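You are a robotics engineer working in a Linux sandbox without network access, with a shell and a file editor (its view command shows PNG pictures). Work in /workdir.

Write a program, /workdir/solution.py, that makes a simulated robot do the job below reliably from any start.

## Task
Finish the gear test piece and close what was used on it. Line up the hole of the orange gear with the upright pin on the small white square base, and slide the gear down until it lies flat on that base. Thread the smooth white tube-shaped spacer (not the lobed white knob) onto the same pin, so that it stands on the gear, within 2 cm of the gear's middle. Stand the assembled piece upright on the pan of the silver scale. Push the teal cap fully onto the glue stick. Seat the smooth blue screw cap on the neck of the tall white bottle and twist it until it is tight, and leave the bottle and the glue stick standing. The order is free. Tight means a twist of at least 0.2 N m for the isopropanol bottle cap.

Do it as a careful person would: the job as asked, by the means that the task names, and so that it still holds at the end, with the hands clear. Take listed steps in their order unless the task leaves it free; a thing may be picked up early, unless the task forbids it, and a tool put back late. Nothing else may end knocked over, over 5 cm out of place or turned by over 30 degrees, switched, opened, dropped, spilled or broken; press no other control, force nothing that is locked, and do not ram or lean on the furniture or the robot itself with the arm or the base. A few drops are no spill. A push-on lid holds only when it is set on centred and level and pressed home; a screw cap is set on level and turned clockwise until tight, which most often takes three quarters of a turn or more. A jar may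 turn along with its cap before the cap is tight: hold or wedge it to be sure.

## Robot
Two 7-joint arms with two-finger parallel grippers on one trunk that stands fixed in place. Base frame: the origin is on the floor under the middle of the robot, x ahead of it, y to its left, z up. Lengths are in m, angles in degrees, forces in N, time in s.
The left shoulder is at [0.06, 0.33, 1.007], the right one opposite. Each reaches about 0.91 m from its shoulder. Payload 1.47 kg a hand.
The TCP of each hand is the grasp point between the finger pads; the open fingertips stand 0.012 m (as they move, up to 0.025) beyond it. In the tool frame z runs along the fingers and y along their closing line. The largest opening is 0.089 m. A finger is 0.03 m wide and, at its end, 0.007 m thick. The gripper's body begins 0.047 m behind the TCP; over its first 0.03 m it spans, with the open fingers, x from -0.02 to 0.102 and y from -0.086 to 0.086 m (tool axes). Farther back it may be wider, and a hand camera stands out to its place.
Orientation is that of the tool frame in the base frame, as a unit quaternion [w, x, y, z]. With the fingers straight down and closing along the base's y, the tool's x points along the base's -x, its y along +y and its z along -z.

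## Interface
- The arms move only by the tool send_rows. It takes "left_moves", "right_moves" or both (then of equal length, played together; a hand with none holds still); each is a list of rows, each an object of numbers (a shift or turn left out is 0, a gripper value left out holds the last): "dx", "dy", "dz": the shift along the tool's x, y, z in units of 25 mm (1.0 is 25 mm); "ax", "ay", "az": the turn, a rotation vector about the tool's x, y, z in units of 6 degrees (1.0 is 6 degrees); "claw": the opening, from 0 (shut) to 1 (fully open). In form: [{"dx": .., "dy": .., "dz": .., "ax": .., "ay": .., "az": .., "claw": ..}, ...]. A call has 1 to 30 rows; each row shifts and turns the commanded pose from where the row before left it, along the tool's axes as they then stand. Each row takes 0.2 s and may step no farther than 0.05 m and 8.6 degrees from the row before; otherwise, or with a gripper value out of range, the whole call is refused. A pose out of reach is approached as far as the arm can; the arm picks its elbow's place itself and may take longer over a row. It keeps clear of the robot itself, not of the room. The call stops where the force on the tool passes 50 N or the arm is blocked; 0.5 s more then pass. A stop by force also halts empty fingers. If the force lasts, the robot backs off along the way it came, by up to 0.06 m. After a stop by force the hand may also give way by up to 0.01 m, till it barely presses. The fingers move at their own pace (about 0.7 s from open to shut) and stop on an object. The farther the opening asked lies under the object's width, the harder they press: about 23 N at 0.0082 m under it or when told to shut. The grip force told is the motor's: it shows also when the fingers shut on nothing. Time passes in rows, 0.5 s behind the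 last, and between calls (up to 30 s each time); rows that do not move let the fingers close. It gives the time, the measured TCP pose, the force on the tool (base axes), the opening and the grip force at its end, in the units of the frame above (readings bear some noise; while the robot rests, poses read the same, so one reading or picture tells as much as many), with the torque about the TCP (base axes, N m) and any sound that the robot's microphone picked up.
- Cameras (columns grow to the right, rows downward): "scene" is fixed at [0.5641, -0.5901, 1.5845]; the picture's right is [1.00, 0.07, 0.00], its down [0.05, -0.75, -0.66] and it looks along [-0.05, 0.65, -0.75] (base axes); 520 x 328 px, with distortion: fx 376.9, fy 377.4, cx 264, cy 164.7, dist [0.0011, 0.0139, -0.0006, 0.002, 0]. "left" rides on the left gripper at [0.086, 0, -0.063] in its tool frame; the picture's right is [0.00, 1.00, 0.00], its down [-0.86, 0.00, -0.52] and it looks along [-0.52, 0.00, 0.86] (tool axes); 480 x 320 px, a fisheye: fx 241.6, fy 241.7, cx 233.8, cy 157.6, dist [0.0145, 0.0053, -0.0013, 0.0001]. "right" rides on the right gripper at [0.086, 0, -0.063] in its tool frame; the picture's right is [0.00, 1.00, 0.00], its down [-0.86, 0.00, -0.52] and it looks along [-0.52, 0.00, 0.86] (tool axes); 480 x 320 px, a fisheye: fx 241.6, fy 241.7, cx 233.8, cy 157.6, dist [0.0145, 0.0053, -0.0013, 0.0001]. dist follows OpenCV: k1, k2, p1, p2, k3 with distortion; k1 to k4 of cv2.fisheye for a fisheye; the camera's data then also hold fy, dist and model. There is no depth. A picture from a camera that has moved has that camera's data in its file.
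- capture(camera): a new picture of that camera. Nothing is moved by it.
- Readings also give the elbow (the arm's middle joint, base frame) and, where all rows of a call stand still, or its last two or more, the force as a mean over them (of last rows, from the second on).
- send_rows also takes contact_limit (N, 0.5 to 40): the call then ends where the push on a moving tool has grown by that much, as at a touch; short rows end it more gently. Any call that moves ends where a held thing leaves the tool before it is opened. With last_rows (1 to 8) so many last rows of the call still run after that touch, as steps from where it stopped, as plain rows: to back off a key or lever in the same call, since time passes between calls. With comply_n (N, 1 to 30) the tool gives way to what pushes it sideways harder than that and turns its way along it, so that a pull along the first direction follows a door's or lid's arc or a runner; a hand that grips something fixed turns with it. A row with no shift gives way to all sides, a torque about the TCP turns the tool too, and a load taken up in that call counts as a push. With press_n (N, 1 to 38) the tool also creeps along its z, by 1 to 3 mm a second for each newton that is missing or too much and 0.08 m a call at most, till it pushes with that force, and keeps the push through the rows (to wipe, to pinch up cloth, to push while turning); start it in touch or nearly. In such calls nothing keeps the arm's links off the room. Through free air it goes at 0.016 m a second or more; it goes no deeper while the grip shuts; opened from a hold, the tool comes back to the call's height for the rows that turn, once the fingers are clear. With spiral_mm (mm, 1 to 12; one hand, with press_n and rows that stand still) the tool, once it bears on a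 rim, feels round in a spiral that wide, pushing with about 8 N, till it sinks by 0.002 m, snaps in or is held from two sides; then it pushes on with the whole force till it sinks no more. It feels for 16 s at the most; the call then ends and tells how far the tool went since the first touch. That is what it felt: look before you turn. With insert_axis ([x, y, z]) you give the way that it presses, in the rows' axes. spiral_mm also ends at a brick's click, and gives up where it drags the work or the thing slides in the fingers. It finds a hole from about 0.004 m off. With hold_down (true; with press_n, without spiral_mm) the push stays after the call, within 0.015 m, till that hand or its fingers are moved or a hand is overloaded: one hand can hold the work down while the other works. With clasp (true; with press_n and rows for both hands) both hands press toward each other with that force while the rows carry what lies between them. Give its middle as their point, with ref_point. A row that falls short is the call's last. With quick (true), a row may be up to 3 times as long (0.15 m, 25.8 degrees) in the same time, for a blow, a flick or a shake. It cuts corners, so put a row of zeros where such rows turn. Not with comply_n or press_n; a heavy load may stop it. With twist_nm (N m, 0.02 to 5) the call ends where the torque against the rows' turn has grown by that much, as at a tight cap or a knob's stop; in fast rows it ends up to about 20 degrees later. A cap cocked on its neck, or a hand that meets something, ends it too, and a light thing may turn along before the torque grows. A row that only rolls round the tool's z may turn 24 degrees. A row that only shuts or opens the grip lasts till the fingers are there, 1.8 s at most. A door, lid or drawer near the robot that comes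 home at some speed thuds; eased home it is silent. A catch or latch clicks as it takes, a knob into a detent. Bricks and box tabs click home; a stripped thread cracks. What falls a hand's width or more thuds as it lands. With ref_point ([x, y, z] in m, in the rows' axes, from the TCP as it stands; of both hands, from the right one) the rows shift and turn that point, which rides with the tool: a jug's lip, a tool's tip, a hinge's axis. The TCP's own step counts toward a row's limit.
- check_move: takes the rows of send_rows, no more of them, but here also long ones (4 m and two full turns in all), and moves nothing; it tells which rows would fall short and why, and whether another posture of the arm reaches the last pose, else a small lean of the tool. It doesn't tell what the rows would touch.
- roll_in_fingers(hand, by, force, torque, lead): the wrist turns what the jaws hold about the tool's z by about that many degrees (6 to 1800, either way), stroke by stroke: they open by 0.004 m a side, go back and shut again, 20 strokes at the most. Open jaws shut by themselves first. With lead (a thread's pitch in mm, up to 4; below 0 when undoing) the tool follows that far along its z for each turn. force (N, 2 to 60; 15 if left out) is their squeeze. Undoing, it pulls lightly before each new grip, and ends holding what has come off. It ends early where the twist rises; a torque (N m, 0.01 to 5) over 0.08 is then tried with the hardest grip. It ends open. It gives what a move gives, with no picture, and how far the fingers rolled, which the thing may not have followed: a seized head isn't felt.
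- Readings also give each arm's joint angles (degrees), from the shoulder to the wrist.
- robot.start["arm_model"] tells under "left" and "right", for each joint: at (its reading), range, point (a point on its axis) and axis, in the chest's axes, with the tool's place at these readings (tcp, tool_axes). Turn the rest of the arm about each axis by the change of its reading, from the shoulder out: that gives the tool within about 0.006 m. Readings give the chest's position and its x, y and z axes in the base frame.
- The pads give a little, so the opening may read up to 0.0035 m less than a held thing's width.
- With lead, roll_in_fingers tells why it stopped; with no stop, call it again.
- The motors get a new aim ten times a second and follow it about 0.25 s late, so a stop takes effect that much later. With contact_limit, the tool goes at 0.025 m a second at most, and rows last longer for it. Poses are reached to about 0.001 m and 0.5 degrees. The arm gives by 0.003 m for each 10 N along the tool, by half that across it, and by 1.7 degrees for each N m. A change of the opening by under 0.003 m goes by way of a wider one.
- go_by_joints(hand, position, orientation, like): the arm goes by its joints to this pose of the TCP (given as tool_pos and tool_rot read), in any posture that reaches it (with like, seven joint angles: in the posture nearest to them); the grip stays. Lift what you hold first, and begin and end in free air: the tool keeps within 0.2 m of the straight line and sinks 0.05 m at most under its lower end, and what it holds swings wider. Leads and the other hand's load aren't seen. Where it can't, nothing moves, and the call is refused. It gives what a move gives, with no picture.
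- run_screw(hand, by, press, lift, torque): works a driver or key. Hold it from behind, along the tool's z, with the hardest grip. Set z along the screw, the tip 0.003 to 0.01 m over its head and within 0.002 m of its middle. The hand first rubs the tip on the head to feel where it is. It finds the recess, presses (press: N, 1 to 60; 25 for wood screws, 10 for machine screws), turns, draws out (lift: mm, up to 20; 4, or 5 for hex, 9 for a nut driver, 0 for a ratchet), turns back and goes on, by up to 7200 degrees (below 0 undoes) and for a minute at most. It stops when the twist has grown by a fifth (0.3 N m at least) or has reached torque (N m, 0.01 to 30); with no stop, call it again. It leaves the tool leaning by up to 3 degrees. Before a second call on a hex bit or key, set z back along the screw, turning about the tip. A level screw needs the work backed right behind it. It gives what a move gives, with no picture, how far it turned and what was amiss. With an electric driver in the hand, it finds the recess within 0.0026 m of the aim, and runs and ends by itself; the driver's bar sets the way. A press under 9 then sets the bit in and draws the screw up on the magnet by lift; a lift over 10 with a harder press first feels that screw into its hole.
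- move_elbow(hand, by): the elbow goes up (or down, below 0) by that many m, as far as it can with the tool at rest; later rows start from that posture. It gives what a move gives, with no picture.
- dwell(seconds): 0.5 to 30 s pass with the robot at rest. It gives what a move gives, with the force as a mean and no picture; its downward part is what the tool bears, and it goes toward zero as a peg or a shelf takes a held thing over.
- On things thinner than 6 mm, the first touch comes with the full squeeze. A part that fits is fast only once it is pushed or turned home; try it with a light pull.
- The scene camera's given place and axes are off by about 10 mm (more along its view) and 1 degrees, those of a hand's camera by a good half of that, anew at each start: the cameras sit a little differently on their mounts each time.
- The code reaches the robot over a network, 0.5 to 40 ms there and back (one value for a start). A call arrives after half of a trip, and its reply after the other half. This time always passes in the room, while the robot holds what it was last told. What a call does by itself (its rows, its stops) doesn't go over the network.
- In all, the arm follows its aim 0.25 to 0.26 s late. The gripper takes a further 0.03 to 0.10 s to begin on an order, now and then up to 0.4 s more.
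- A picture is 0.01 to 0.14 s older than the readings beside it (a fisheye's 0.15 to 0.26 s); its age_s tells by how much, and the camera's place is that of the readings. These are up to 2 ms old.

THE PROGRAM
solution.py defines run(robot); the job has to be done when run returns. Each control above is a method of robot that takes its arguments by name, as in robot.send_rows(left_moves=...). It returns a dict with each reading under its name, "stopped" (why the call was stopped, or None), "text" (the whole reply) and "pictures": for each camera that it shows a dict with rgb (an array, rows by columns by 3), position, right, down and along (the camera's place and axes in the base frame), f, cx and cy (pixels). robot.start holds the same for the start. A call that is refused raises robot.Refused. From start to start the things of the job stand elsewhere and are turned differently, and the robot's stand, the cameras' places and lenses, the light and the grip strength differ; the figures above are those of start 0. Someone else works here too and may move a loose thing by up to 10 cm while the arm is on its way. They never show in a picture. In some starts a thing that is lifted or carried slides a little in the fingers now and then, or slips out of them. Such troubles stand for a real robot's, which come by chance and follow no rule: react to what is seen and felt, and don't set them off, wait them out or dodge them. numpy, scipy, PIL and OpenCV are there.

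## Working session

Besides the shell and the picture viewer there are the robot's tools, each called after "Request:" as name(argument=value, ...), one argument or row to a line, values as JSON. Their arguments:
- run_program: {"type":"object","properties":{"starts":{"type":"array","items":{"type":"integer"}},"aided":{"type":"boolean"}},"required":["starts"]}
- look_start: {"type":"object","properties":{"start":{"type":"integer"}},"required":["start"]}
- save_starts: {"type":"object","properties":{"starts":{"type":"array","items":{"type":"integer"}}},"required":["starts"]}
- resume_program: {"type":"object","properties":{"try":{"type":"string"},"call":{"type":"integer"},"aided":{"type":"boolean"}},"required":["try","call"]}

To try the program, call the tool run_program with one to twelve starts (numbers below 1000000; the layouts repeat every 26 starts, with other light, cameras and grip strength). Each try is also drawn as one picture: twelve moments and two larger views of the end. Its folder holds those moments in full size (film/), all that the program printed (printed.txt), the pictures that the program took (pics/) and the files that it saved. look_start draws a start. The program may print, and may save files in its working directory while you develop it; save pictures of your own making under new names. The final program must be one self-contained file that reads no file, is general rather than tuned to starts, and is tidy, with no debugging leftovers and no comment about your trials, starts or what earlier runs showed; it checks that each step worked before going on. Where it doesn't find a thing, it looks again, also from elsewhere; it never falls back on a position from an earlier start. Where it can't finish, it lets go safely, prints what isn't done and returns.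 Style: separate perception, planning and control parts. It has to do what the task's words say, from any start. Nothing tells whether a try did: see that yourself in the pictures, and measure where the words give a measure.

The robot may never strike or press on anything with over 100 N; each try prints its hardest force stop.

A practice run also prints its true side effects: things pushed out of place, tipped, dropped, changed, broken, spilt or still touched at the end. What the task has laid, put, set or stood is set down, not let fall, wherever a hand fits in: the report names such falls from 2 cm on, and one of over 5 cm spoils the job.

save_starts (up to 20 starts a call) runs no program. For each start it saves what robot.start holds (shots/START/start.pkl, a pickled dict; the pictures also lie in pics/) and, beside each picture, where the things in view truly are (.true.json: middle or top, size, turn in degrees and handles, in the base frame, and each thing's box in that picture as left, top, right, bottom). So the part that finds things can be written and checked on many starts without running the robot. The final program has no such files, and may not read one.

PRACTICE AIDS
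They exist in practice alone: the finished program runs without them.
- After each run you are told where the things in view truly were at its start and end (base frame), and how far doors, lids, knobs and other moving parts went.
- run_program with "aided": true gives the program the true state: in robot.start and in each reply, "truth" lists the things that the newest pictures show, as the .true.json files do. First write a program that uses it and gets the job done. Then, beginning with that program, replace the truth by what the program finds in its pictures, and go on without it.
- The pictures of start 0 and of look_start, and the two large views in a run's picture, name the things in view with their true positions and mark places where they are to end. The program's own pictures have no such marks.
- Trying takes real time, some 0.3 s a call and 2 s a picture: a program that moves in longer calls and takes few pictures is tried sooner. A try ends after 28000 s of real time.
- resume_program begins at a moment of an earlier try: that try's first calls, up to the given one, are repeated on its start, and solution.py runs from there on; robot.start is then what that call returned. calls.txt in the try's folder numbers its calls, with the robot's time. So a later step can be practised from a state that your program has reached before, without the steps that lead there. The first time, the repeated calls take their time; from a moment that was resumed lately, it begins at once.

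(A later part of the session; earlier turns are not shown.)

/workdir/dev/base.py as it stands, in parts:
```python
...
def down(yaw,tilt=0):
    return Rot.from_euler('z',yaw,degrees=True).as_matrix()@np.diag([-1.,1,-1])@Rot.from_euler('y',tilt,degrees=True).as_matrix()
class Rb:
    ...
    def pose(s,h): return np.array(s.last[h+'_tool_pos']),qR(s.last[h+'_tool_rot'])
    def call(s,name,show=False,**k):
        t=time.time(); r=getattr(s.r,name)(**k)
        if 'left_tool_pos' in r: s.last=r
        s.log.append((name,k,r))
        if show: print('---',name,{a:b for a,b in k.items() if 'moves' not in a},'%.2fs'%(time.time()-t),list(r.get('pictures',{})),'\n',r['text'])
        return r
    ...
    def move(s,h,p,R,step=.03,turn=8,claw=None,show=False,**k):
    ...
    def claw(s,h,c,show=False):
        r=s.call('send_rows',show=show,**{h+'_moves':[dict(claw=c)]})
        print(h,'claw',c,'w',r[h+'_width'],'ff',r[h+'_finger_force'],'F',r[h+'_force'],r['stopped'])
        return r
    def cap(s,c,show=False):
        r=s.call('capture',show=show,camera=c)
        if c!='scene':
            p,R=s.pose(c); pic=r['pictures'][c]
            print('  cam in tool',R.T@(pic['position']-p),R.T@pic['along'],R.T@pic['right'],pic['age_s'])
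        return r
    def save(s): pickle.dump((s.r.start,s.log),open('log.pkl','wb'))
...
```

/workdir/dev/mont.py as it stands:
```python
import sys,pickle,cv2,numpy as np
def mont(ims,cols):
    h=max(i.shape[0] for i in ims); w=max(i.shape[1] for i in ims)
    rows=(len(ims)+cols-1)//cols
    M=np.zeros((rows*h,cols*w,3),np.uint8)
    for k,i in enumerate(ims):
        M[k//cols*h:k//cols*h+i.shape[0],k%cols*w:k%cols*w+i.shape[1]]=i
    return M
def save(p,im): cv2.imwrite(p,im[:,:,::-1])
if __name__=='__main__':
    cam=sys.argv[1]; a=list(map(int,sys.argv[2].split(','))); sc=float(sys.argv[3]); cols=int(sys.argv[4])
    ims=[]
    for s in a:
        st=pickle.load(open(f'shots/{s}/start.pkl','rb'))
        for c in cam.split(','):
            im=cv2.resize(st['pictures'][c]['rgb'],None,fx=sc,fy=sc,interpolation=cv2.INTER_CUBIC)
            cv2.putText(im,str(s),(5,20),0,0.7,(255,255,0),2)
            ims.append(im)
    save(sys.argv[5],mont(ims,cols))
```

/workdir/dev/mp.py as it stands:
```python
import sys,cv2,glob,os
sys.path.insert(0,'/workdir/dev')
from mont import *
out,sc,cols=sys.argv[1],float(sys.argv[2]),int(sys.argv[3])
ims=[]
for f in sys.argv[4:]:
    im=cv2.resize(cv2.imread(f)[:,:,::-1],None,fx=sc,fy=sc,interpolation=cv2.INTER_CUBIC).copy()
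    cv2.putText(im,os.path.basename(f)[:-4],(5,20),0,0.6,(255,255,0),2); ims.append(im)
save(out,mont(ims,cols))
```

View /workdir/view/a.png

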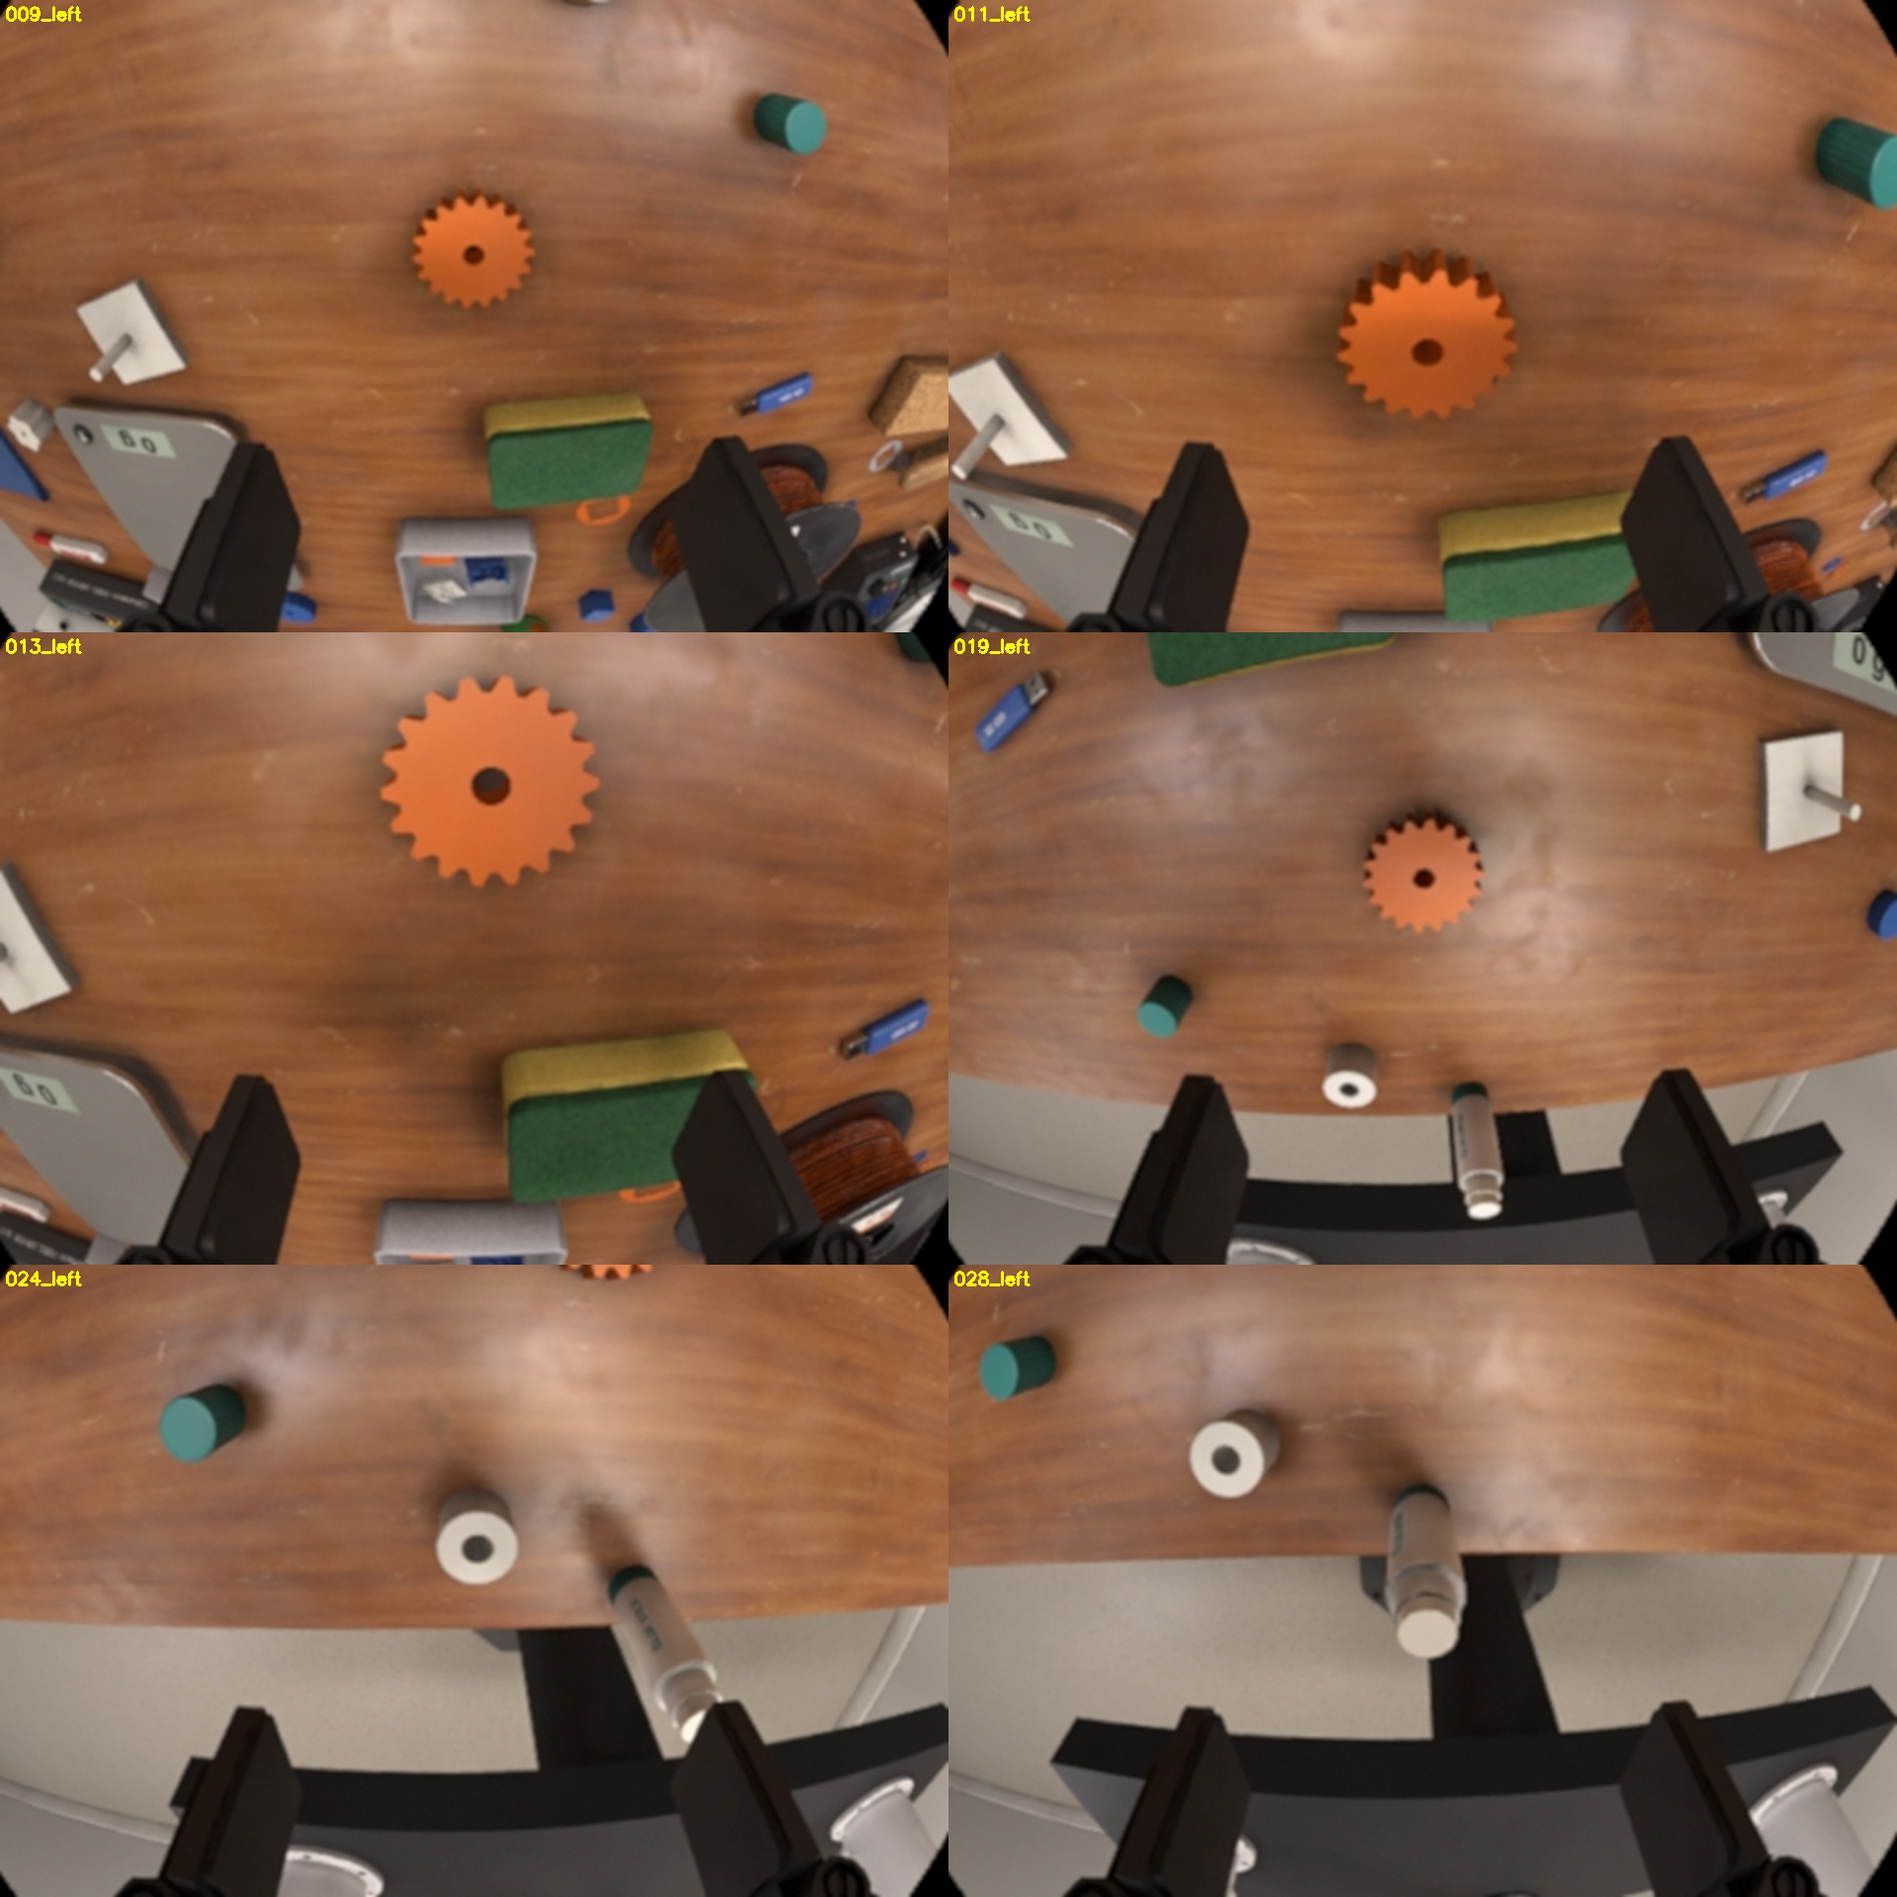

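View /workdir/view/b.png

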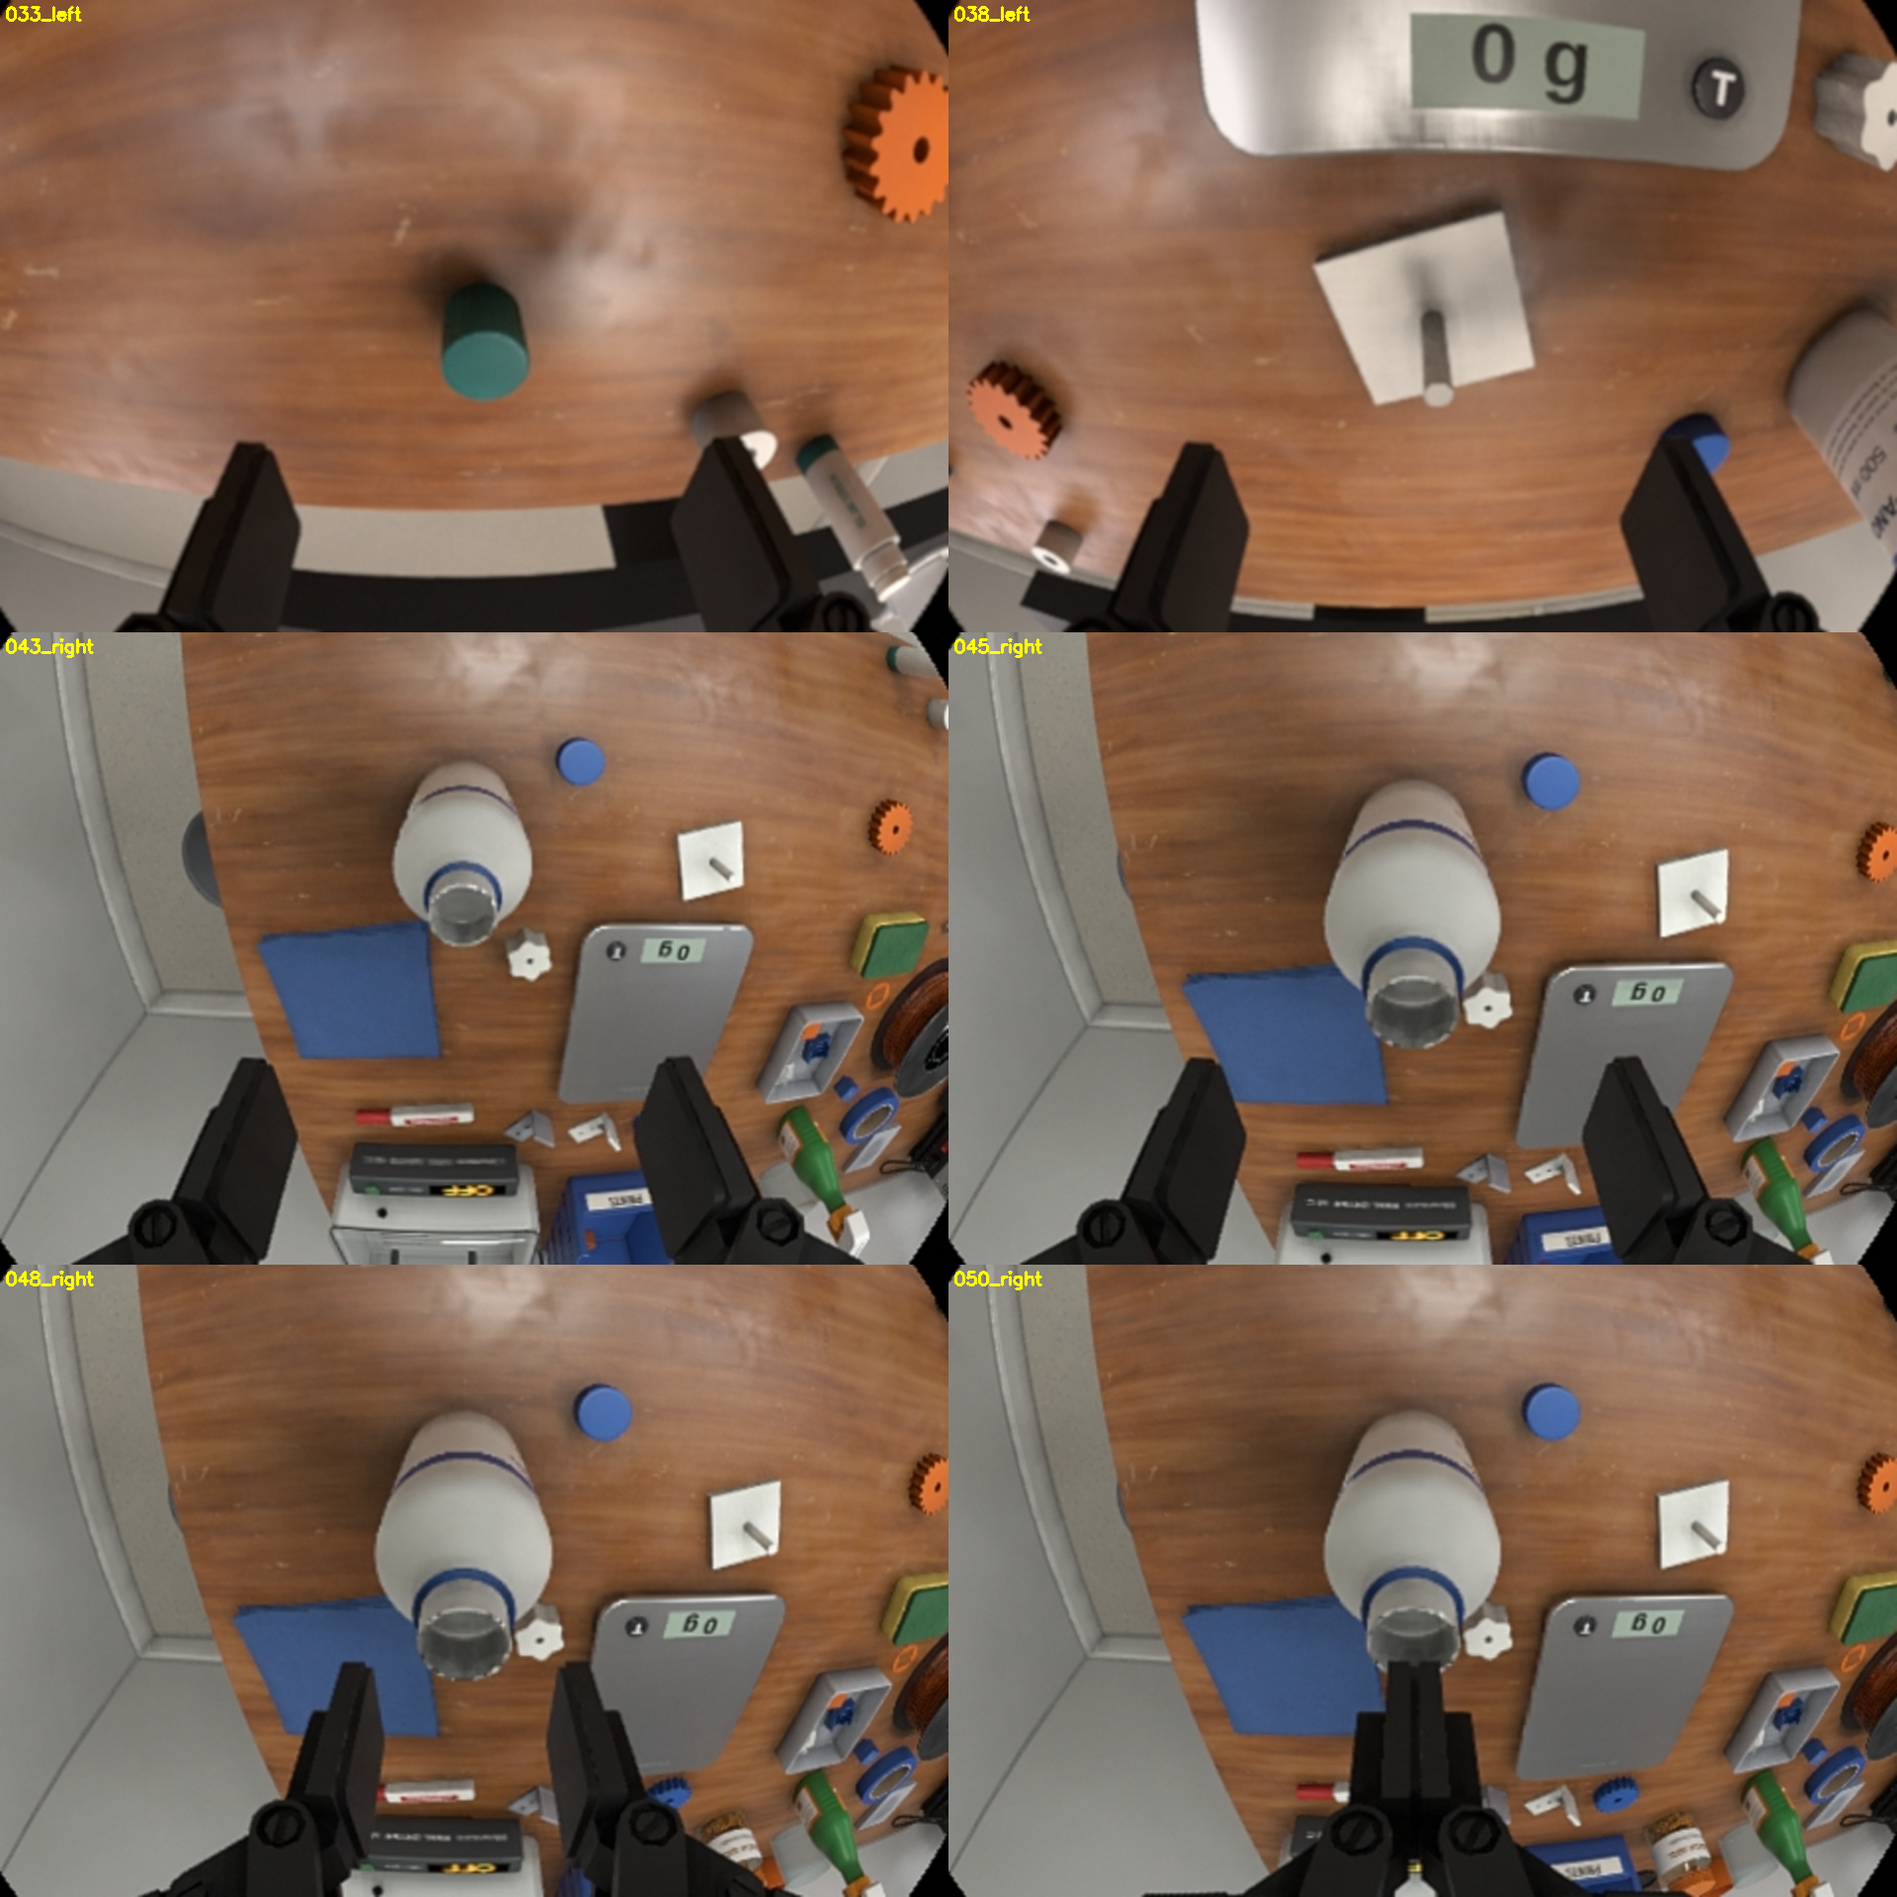

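```bash
cd /workdir; cat > dev/e2.py <<'E'
def run(robot):
    b=Rb(robot)
    try:
        h='left'
        b.move('right',[.36,-.25,1.15],down(0))
        rng=np.random.default_rng(0)
        b.move(h,[.52,0.02,1.0],down(0)); b.move(h,[.52,0.02,1.0],down(150))
        for k in range(4):
            tgt=np.array([.52,0.0,.86])+rng.uniform(-.03,.03,3)
            b.move(h,tgt,down(150))
            if k%2==0:
                for j in range(3):
                    r=b.call('dwell',seconds=.5); print('   dwell',(b.pose(h)[0]-tgt)*1e3)
                for j in range(2):
                    r=b.call('send_rows',left_moves=[{'dx':0}]); print('   zero row',(b.pose(h)[0]-tgt)*1e3)
            for j in range(4):
                e=tgt-b.pose(h)[0]
                b.move(h,b.cmd[h][0]+e,down(150)); print('   corr -> err',(b.pose(h)[0]-tgt)*1e3)
            for j in range(3):
                tgt=tgt-[0,0,.005]
                b.move(h,b.cmd[h][0]-[0,0,.005],down(150),step=.0025); print('   down -> err',(b.pose(h)[0]-tgt)*1e3)
        for c in [1,.75,.6,.4,.28,0]:
            b.move(h,[.52,0.0,.795],down(150),claw=c)
            b.claw(h,c)
            r=b.move(h,[.52,0.0,.76],down(150),step=.003,contact_limit=3,show=(c==1))
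            r=b.call('dwell',seconds=.5); print('TOUCH',c,r[h+'_width'],r[h+'_tool_pos'],r[h+'_mean force'])
        b.move(h,[.52,0.0,.9],down(150),claw=1)
        b.move(h,[.45,0.12,1.1],down(150),claw=1)
        b.move(h,[.45,0.12,1.1],down(90),claw=1)
        # right camera looks sideways at the left gripper
        Rr=Rot.from_euler('x',55,degrees=True).as_matrix()@down(-90+180)
        b.move('right',[.45,-.25,1.2],down(-90))
        Rr=Rot.from_euler('x',90,degrees=True).as_matrix()@down(-90)
        print(Rr)
        b.move('right',[.45,-.2,1.2],Rot.from_euler('x',60,degrees=True).as_matrix()@down(-90))
        b.cap('right'); b.cap('scene')
        b.move(h,[.45,0.12,1.1],down(180),claw=1);b.cap('right')
        b.claw(h,.3);b.cap('right')
        b.move(h,[.45,0.12,1.1],down(270));b.cap('right')
        b.claw(h,1);b.cap('right')
    finally: b.save()
E
cat dev/base.py dev/e2.py > solution.py
```

```text
(no output)
```

Request:
run_program(
  starts=[0],
  aided=true,
)

```text
start 0: the program ran to its end; ended at 94 s after 84 calls; force stops 0; side effects: none; picture: runs/005_start0/film.png
truly, at the start (base frame, m): printed gear middle [0.572, 0.132, 0.768], turned 91.0 degrees; test axle foot top [0.624, -0.076, 0.767], turned -74.0 degrees; printed spacer middle [0.447, 0.176, 0.772], turned 162.0 degrees; printed test axle middle [0.624, -0.076, 0.782], turned -74.0 degrees; kitchen scale pan top [0.808, -0.1, 0.778], turned -90.0 degrees; glue stick middle [0.413, 0.102, 0.803], turned 135.0 degrees; isopropanol bottle middle [0.587, -0.285, 0.851], turned 164.0 degrees; glue stick cap middle [0.5, 0.28, 0.774], turned -90.0 degrees; isopropanol bottle cap middle [0.55, -0.2, 0.768], turned -90.0 degrees
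truly, at the end (base frame, m): printed gear middle [0.572, 0.132, 0.768], turned 91.0 degrees; test axle foot top [0.624, -0.076, 0.767], turned -74.0 degrees; printed spacer middle [0.447, 0.176, 0.772], turned 162.0 degrees; printed test axle middle [0.624, -0.076, 0.782], turned -74.0 degrees; kitchen scale pan top [0.808, -0.1, 0.778], turned -90.0 degrees; glue stick middle [0.413, 0.102, 0.803], turned 135.0 degrees; isopropanol bottle middle [0.587, -0.285, 0.851], turned 164.0 degrees; glue stick cap middle [0.5, 0.28, 0.774], turned -90.0 degrees; sponge middle [0.7, 0.19, 0.776]; isopropanol bottle cap middle [0.55, -0.2, 0.768], turned -90.0 degrees
truly, parts that move: kitchen scale tare button slides from 0 (shut) to 2 (open) mm: -0 at the start, -0 to -0 on the way, -0 at the end
[59.7, 35.3, -27.3, 104.1, 21.8, 45.8, -8.8]
TOUCH 0.28 0.0248 [0.521, 0.0009, 0.7852] [-0.25, -0.05, 0.46]
left t 71.1 to [0.52  0.    0.795] err mm [ 0.1 -0.2 -0.3] deg [ 0.      0.     -0.1285] F [0.2, -0.2, -0.1] w 0.0 None [60.1, 34.3, -27.7, 104.1, 21.1, 46.8, -8.2]
left claw 0 w 0.0 ff 18.7 F [0.8, 0.9, 0.0] None
left t 73.4 to [0.52 0.   0.76] err mm [ 0.5 -0.1 24.4] deg [ 0.      0.     -0.1285] F [-0.2, 0.1, 0.0] w 0.0 stopped in row 5 (left hand): the force on the tool changed by as much as was asked; the commanded pose now lies on the row's line, as far along as the tool got [59.5, 35.3, -27.0, 104.1, 21.6, 45.7, -8.5]
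TOUCH 0 0.0 [0.5203, -0.0001, 0.7844] [-0.14, -0.11, 0.01]
left t 75.8 to [0.52 0.   0.9 ] err mm [ 0.4  1.1 -1.7] deg [-0.1403 -0.081  -0.0178] F [-0.3, -0.5, -0.2] w 0.0888 None [61.3, 24.6, -30.1, 99.8, 14.1, 59.3, -3.8]
left t 78.1 to [0.45 0.12 1.1 ] err mm [-0.4  2.  -1.8] deg [-0.1403 -0.081  -0.1285] F [0.2, -0.6, 0.5] w 0.0888 None [61.9, -8.4, -30.9, 103.1, -4.2, 83.9, 1.6]
left t 80.2 to [0.45 0.12 1.1 ] err mm [ 0.7  0.9 -0.3] deg [-0.     -0.1621  0.1621] F [0.0, 0.0, -0.4] w 0.0888 None [69.0, -8.6, -37.3, 102.5, -5.3, 84.3, -57.3]
right t 83.1 to [ 0.45 -0.25  1.2 ] err mm [-1.6 -0.5 -1.5] deg [ 0.1621  0.     -0.1621] F [0.6, 0.0, 0.5] w 0.0888 None [39.2, -11.5, -23.0, 89.6, -4.4, 101.0, -74.0]
[[-0.  1.  0.]
 [ 0.  0.  1.]
 [ 1.  0. -0.]]
right t 85.2 to [ 0.45 -0.2   1.2 ] err mm [-0.3 -1.5 -1.8] deg [ 0.0227 -0.2106 -0.1216] F [-0.1, -0.2, 0.0] w 0.0888 None [42.2, -23.5, -43.1, 114.4, 44.5, 83.7, -94.1]
  cam in tool [ 0.0869  0.0002 -0.0629] [-0.5191 -0.0006  0.8547] [-0.0002  1.      0.0007] 0.197
left t 88.3 to [0.45 0.12 1.1 ] err mm [-0.5  0.7  0.4] deg [ 0.1146 -0.1146  0.1146] F [-0.4, 0.0, -0.3] w 0.0888 None [59.0, -7.8, -28.1, 102.5, -3.8, 84.4, 31.6]
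  cam in tool [ 0.0868  0.0003 -0.063 ] [-0.5182 -0.0013  0.8552] [-0.0003  1.      0.0015] 0.221
left claw 0.3 w 0.0265 ff 0.1 F [0.0, 0.0, 0.6] None
  cam in tool [ 0.0869  0.0004 -0.0631] [-0.5182 -0.0013  0.8552] [-0.0003  1.      0.0015] 0.194
left t 92.6 to [0.45 0.12 1.1 ] err mm [-0.2  0.3  0.2] deg [ 0.162 -0.    -0.081] F [-0.7, 1.3, -0.3] w 0.0265 None [54.9, -7.4, -24.4, 102.4, -3.2, 84.4, 120.8]
  cam in tool [ 0.0869  0.0003 -0.0631] [-0.5183 -0.0014  0.8553] [-0.0003  1.      0.0015] 0.211
left claw 1 w 0.0886 ff 0.0 F [0.4, 0.2, -0.8] None
  cam in tool [ 0.0869  0.0003 -0.0631] [-0.5182 -0.0013  0.8552] [-0.0002  1.      0.0014] 0.194
```

```bash
cd /workdir/runs/005_start0; grep -v "^left t.*None" printed.txt | cut -c1-220 | head -130; cd /workdir; python3 dev/mp.py view/a.png 2 2 $(ls runs/005_start0/pics/*.png | tail -6)
```

```text
right t 1.3 to [ 0.36 -0.25  1.15] err mm [-1.1 -1.1 -2.1] deg [0.1146 0.     0.    ] F [-0.5, -0.9, -0.2] w 0.0888 None [56.9, -35.5, -26.5, 114.3, -15.0, 97.9, -147.3]
   dwell [-1.6177  0.8128 -0.2584]
   dwell [-1.6177  0.8128 -0.2584]
   dwell [-1.6177  0.8128 -0.2584]
   zero row [-1.6177  0.8128 -0.2584]
   zero row [-1.6177  0.8128 -0.2584]
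   corr -> err [ 0.3823  0.5128 -0.0584]
   corr -> err [ 0.2823 -0.7872 -0.3584]
   corr -> err [0.2823 0.4128 0.6416]
   corr -> err [ 0.2823 -0.8872  0.8416]
   down -> err [ 0.5823 -1.0872 -0.3584]
   down -> err [ 0.8823 -0.8872 -0.1584]
   down -> err [ 0.5823 -1.1872 -0.1584]
   corr -> err [ 0.5083  1.0038 -0.8653]
   corr -> err [-0.3917 -0.3962  0.3347]
   corr -> err [-0.1917 -0.2962  0.4347]
   corr -> err [-0.2917 -0.2962  0.3347]
   down -> err [-0.3917  0.9038 -0.9653]
   down -> err [-0.1917  1.4038 -1.3653]
   down -> err [ 0.2083  0.9038 -1.2653]
   dwell [ 0.7019  0.5302 -0.0175]
   dwell [ 0.7019  0.5302 -0.0175]
   dwell [ 0.7019  0.5302 -0.0175]
   zero row [ 0.7019  0.5302 -0.0175]
   zero row [ 0.7019  0.5302 -0.0175]
   corr -> err [-0.3981  0.4302 -0.1175]
   corr -> err [-0.4981 -0.4698 -0.0175]
   corr -> err [ 0.8019 -0.5698 -0.0175]
   corr -> err [-0.4981  0.2302 -0.1175]
   down -> err [-1.0981 -0.1698  0.1825]
   down -> err [-1.0981  0.3302 -1.2175]
   down -> err [-1.1981  0.8302 -0.8175]
   corr -> err [ 0.7957 -0.2512  1.1357]
   corr -> err [-0.2043 -0.4512  0.8357]
   corr -> err [-0.1043  0.7488 -0.6643]
   corr -> err [-0.4043 -0.2512  0.6357]
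   down -> err [ 0.0957 -0.3512  0.2357]
   down -> err [-0.3043 -0.3512  0.2357]
   down -> err [ 0.2957 -0.5512 -0.1643]
left claw 1 w 0.0887 ff 0.1 F [-0.3, 0.2, -0.3] None
--- send_rows {'contact_limit': 3} 1.93s [] 
 clock: 50.5
left_tool_pos: [0.5202, 0.0006, 0.7723]
left_tool_rot: [0.0, 0.966, -0.26, 0.0]
left_force: [-0.1, 0.6, 0.4]
left_wrist_torque: [0.0, -0.03, 0.04]
left_width: 0.0887
left_finger_force: 0.1
left_joint angles: [60.6, 37.0, -28.1, 104.2, 23.9, 44.7, -10.0]
left_elbow: [0.1854, 0.1561, 1.2108]
right_tool_pos: [0.359, -0.2508, 1.148]
right_tool_rot: [0.0, 0.0, 1.0, 0.0]
right_force: [-0.5, -0.1, -0.5]
right_wrist_torque: [0.01, -0.01, -0.02]
right_width: 0.0888
right_finger_force: 0.1
right_joint angles: [56.9, -35.4, -26.4, 114.2, -15.1, 98.0, -147.2]
right_elbow: [0.0088, -0.4531, 1.2705]
left joints allow a turn about the tool's z of: [210.0, -210.0]
chest position: [0.0002, 0.0, 1.0069]
chest axes: [[1.0, 0.0, 0.0], [0.0, 1.0, 0.0], [0.0, 0.0, 1.0]]
stopped in row 9 (left hand): the force on the tool changed by as much as was asked; the commanded pose now lies on the row's line, as far along as the tool got
left t 50.5 to [0.52 0.   0.76] err mm [ 0.2  0.6 12.3] deg [ 0.      0.     -0.1285] F [-0.1, 0.6, 0.4] w 0.0887 stopped in row 9 (left hand): the force on the tool changed by as much as was asked; the commanded pose no
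TOUCH 1 0.0887 [0.5201, 0.0004, 0.7723] [-0.2, 0.05, 0.16]
left claw 0.75 w 0.0668 ff 0.0 F [0.8, -0.6, -0.3] None
left t 55.4 to [0.52 0.   0.76] err mm [ 0.3 -0.5 19.4] deg [ 0.      0.     -0.1285] F [-0.2, -0.9, -0.3] w 0.0668 stopped in row 7 (left hand): the force on the tool changed by as much as was asked; the commanded pose 
TOUCH 0.75 0.0668 [0.5193, -0.0004, 0.7794] [-0.37, 0.04, 0.12]
left claw 0.6 w 0.0528 ff 0.1 F [0.5, 0.1, 0.1] None
left t 60.2 to [0.52 0.   0.76] err mm [-0.6  0.7 22.2] deg [ 0.      0.     -0.1285] F [0.3, -0.3, 1.1] w 0.0528 stopped in row 6 (left hand): the force on the tool changed by as much as was asked; the commanded pose no
TOUCH 0.6 0.0528 [0.5194, 0.0007, 0.7822] [-0.33, -0.04, 0.65]
left claw 0.4 w 0.0364 ff 0.1 F [0.3, -0.1, 0.0] None
left t 64.8 to [0.52 0.   0.76] err mm [-0.8 -1.6 24.4] deg [0.     0.     0.4546] F [-0.4, 0.2, 0.7] w 0.0364 stopped in row 6 (left hand): the force on the tool changed by as much as was asked; the commanded pose now l
TOUCH 0.4 0.0364 [0.5201, -0.0003, 0.7844] [-0.1, 0.2, 0.24]
left claw 0.28 w 0.0248 ff 0.0 F [-0.1, -0.9, 0.4] None
left t 69.3 to [0.52 0.   0.76] err mm [ 0.9  0.9 25.2] deg [ 0.      0.     -0.1285] F [-0.2, 1.0, 0.6] w 0.0248 stopped in row 5 (left hand): the force on the tool changed by as much as was asked; the commanded pose no
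TOUCH 0.28 0.0248 [0.521, 0.0009, 0.7852] [-0.25, -0.05, 0.46]
left claw 0 w 0.0 ff 18.7 F [0.8, 0.9, 0.0] None
left t 73.4 to [0.52 0.   0.76] err mm [ 0.5 -0.1 24.4] deg [ 0.      0.     -0.1285] F [-0.2, 0.1, 0.0] w 0.0 stopped in row 5 (left hand): the force on the tool changed by as much as was asked; the commanded pose now l
TOUCH 0 0.0 [0.5203, -0.0001, 0.7844] [-0.14, -0.11, 0.01]
right t 83.1 to [ 0.45 -0.25  1.2 ] err mm [-1.6 -0.5 -1.5] deg [ 0.1621  0.     -0.1621] F [0.6, 0.0, 0.5] w 0.0888 None [39.2, -11.5, -23.0, 89.6, -4.4, 101.0, -74.0]
[[-0.  1.  0.]
 [ 0.  0.  1.]
 [ 1.  0. -0.]]
right t 85.2 to [ 0.45 -0.2   1.2 ] err mm [-0.3 -1.5 -1.8] deg [ 0.0227 -0.2106 -0.1216] F [-0.1, -0.2, 0.0] w 0.0888 None [42.2, -23.5, -43.1, 114.4, 44.5, 83.7, -94.1]
  cam in tool [ 0.0869  0.0002 -0.0629] [-0.5191 -0.0006  0.8547] [-0.0002  1.      0.0007] 0.197
  cam in tool [ 0.0868  0.0003 -0.063 ] [-0.5182 -0.0013  0.8552] [-0.0003  1.      0.0015] 0.221
left claw 0.3 w 0.0265 ff 0.1 F [0.0, 0.0, 0.6] None
  cam in tool [ 0.0869  0.0004 -0.0631] [-0.5182 -0.0013  0.8552] [-0.0003  1.      0.0015] 0.194
  cam in tool [ 0.0869  0.0003 -0.0631] [-0.5183 -0.0014  0.8553] [-0.0003  1.      0.0015] 0.211
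left claw 1 w 0.0886 ff 0.0 F [0.4, 0.2, -0.8] None
  cam in tool [ 0.0869  0.0003 -0.0631] [-0.5182 -0.0013  0.8552] [-0.0002  1.      0.0014] 0.194
```

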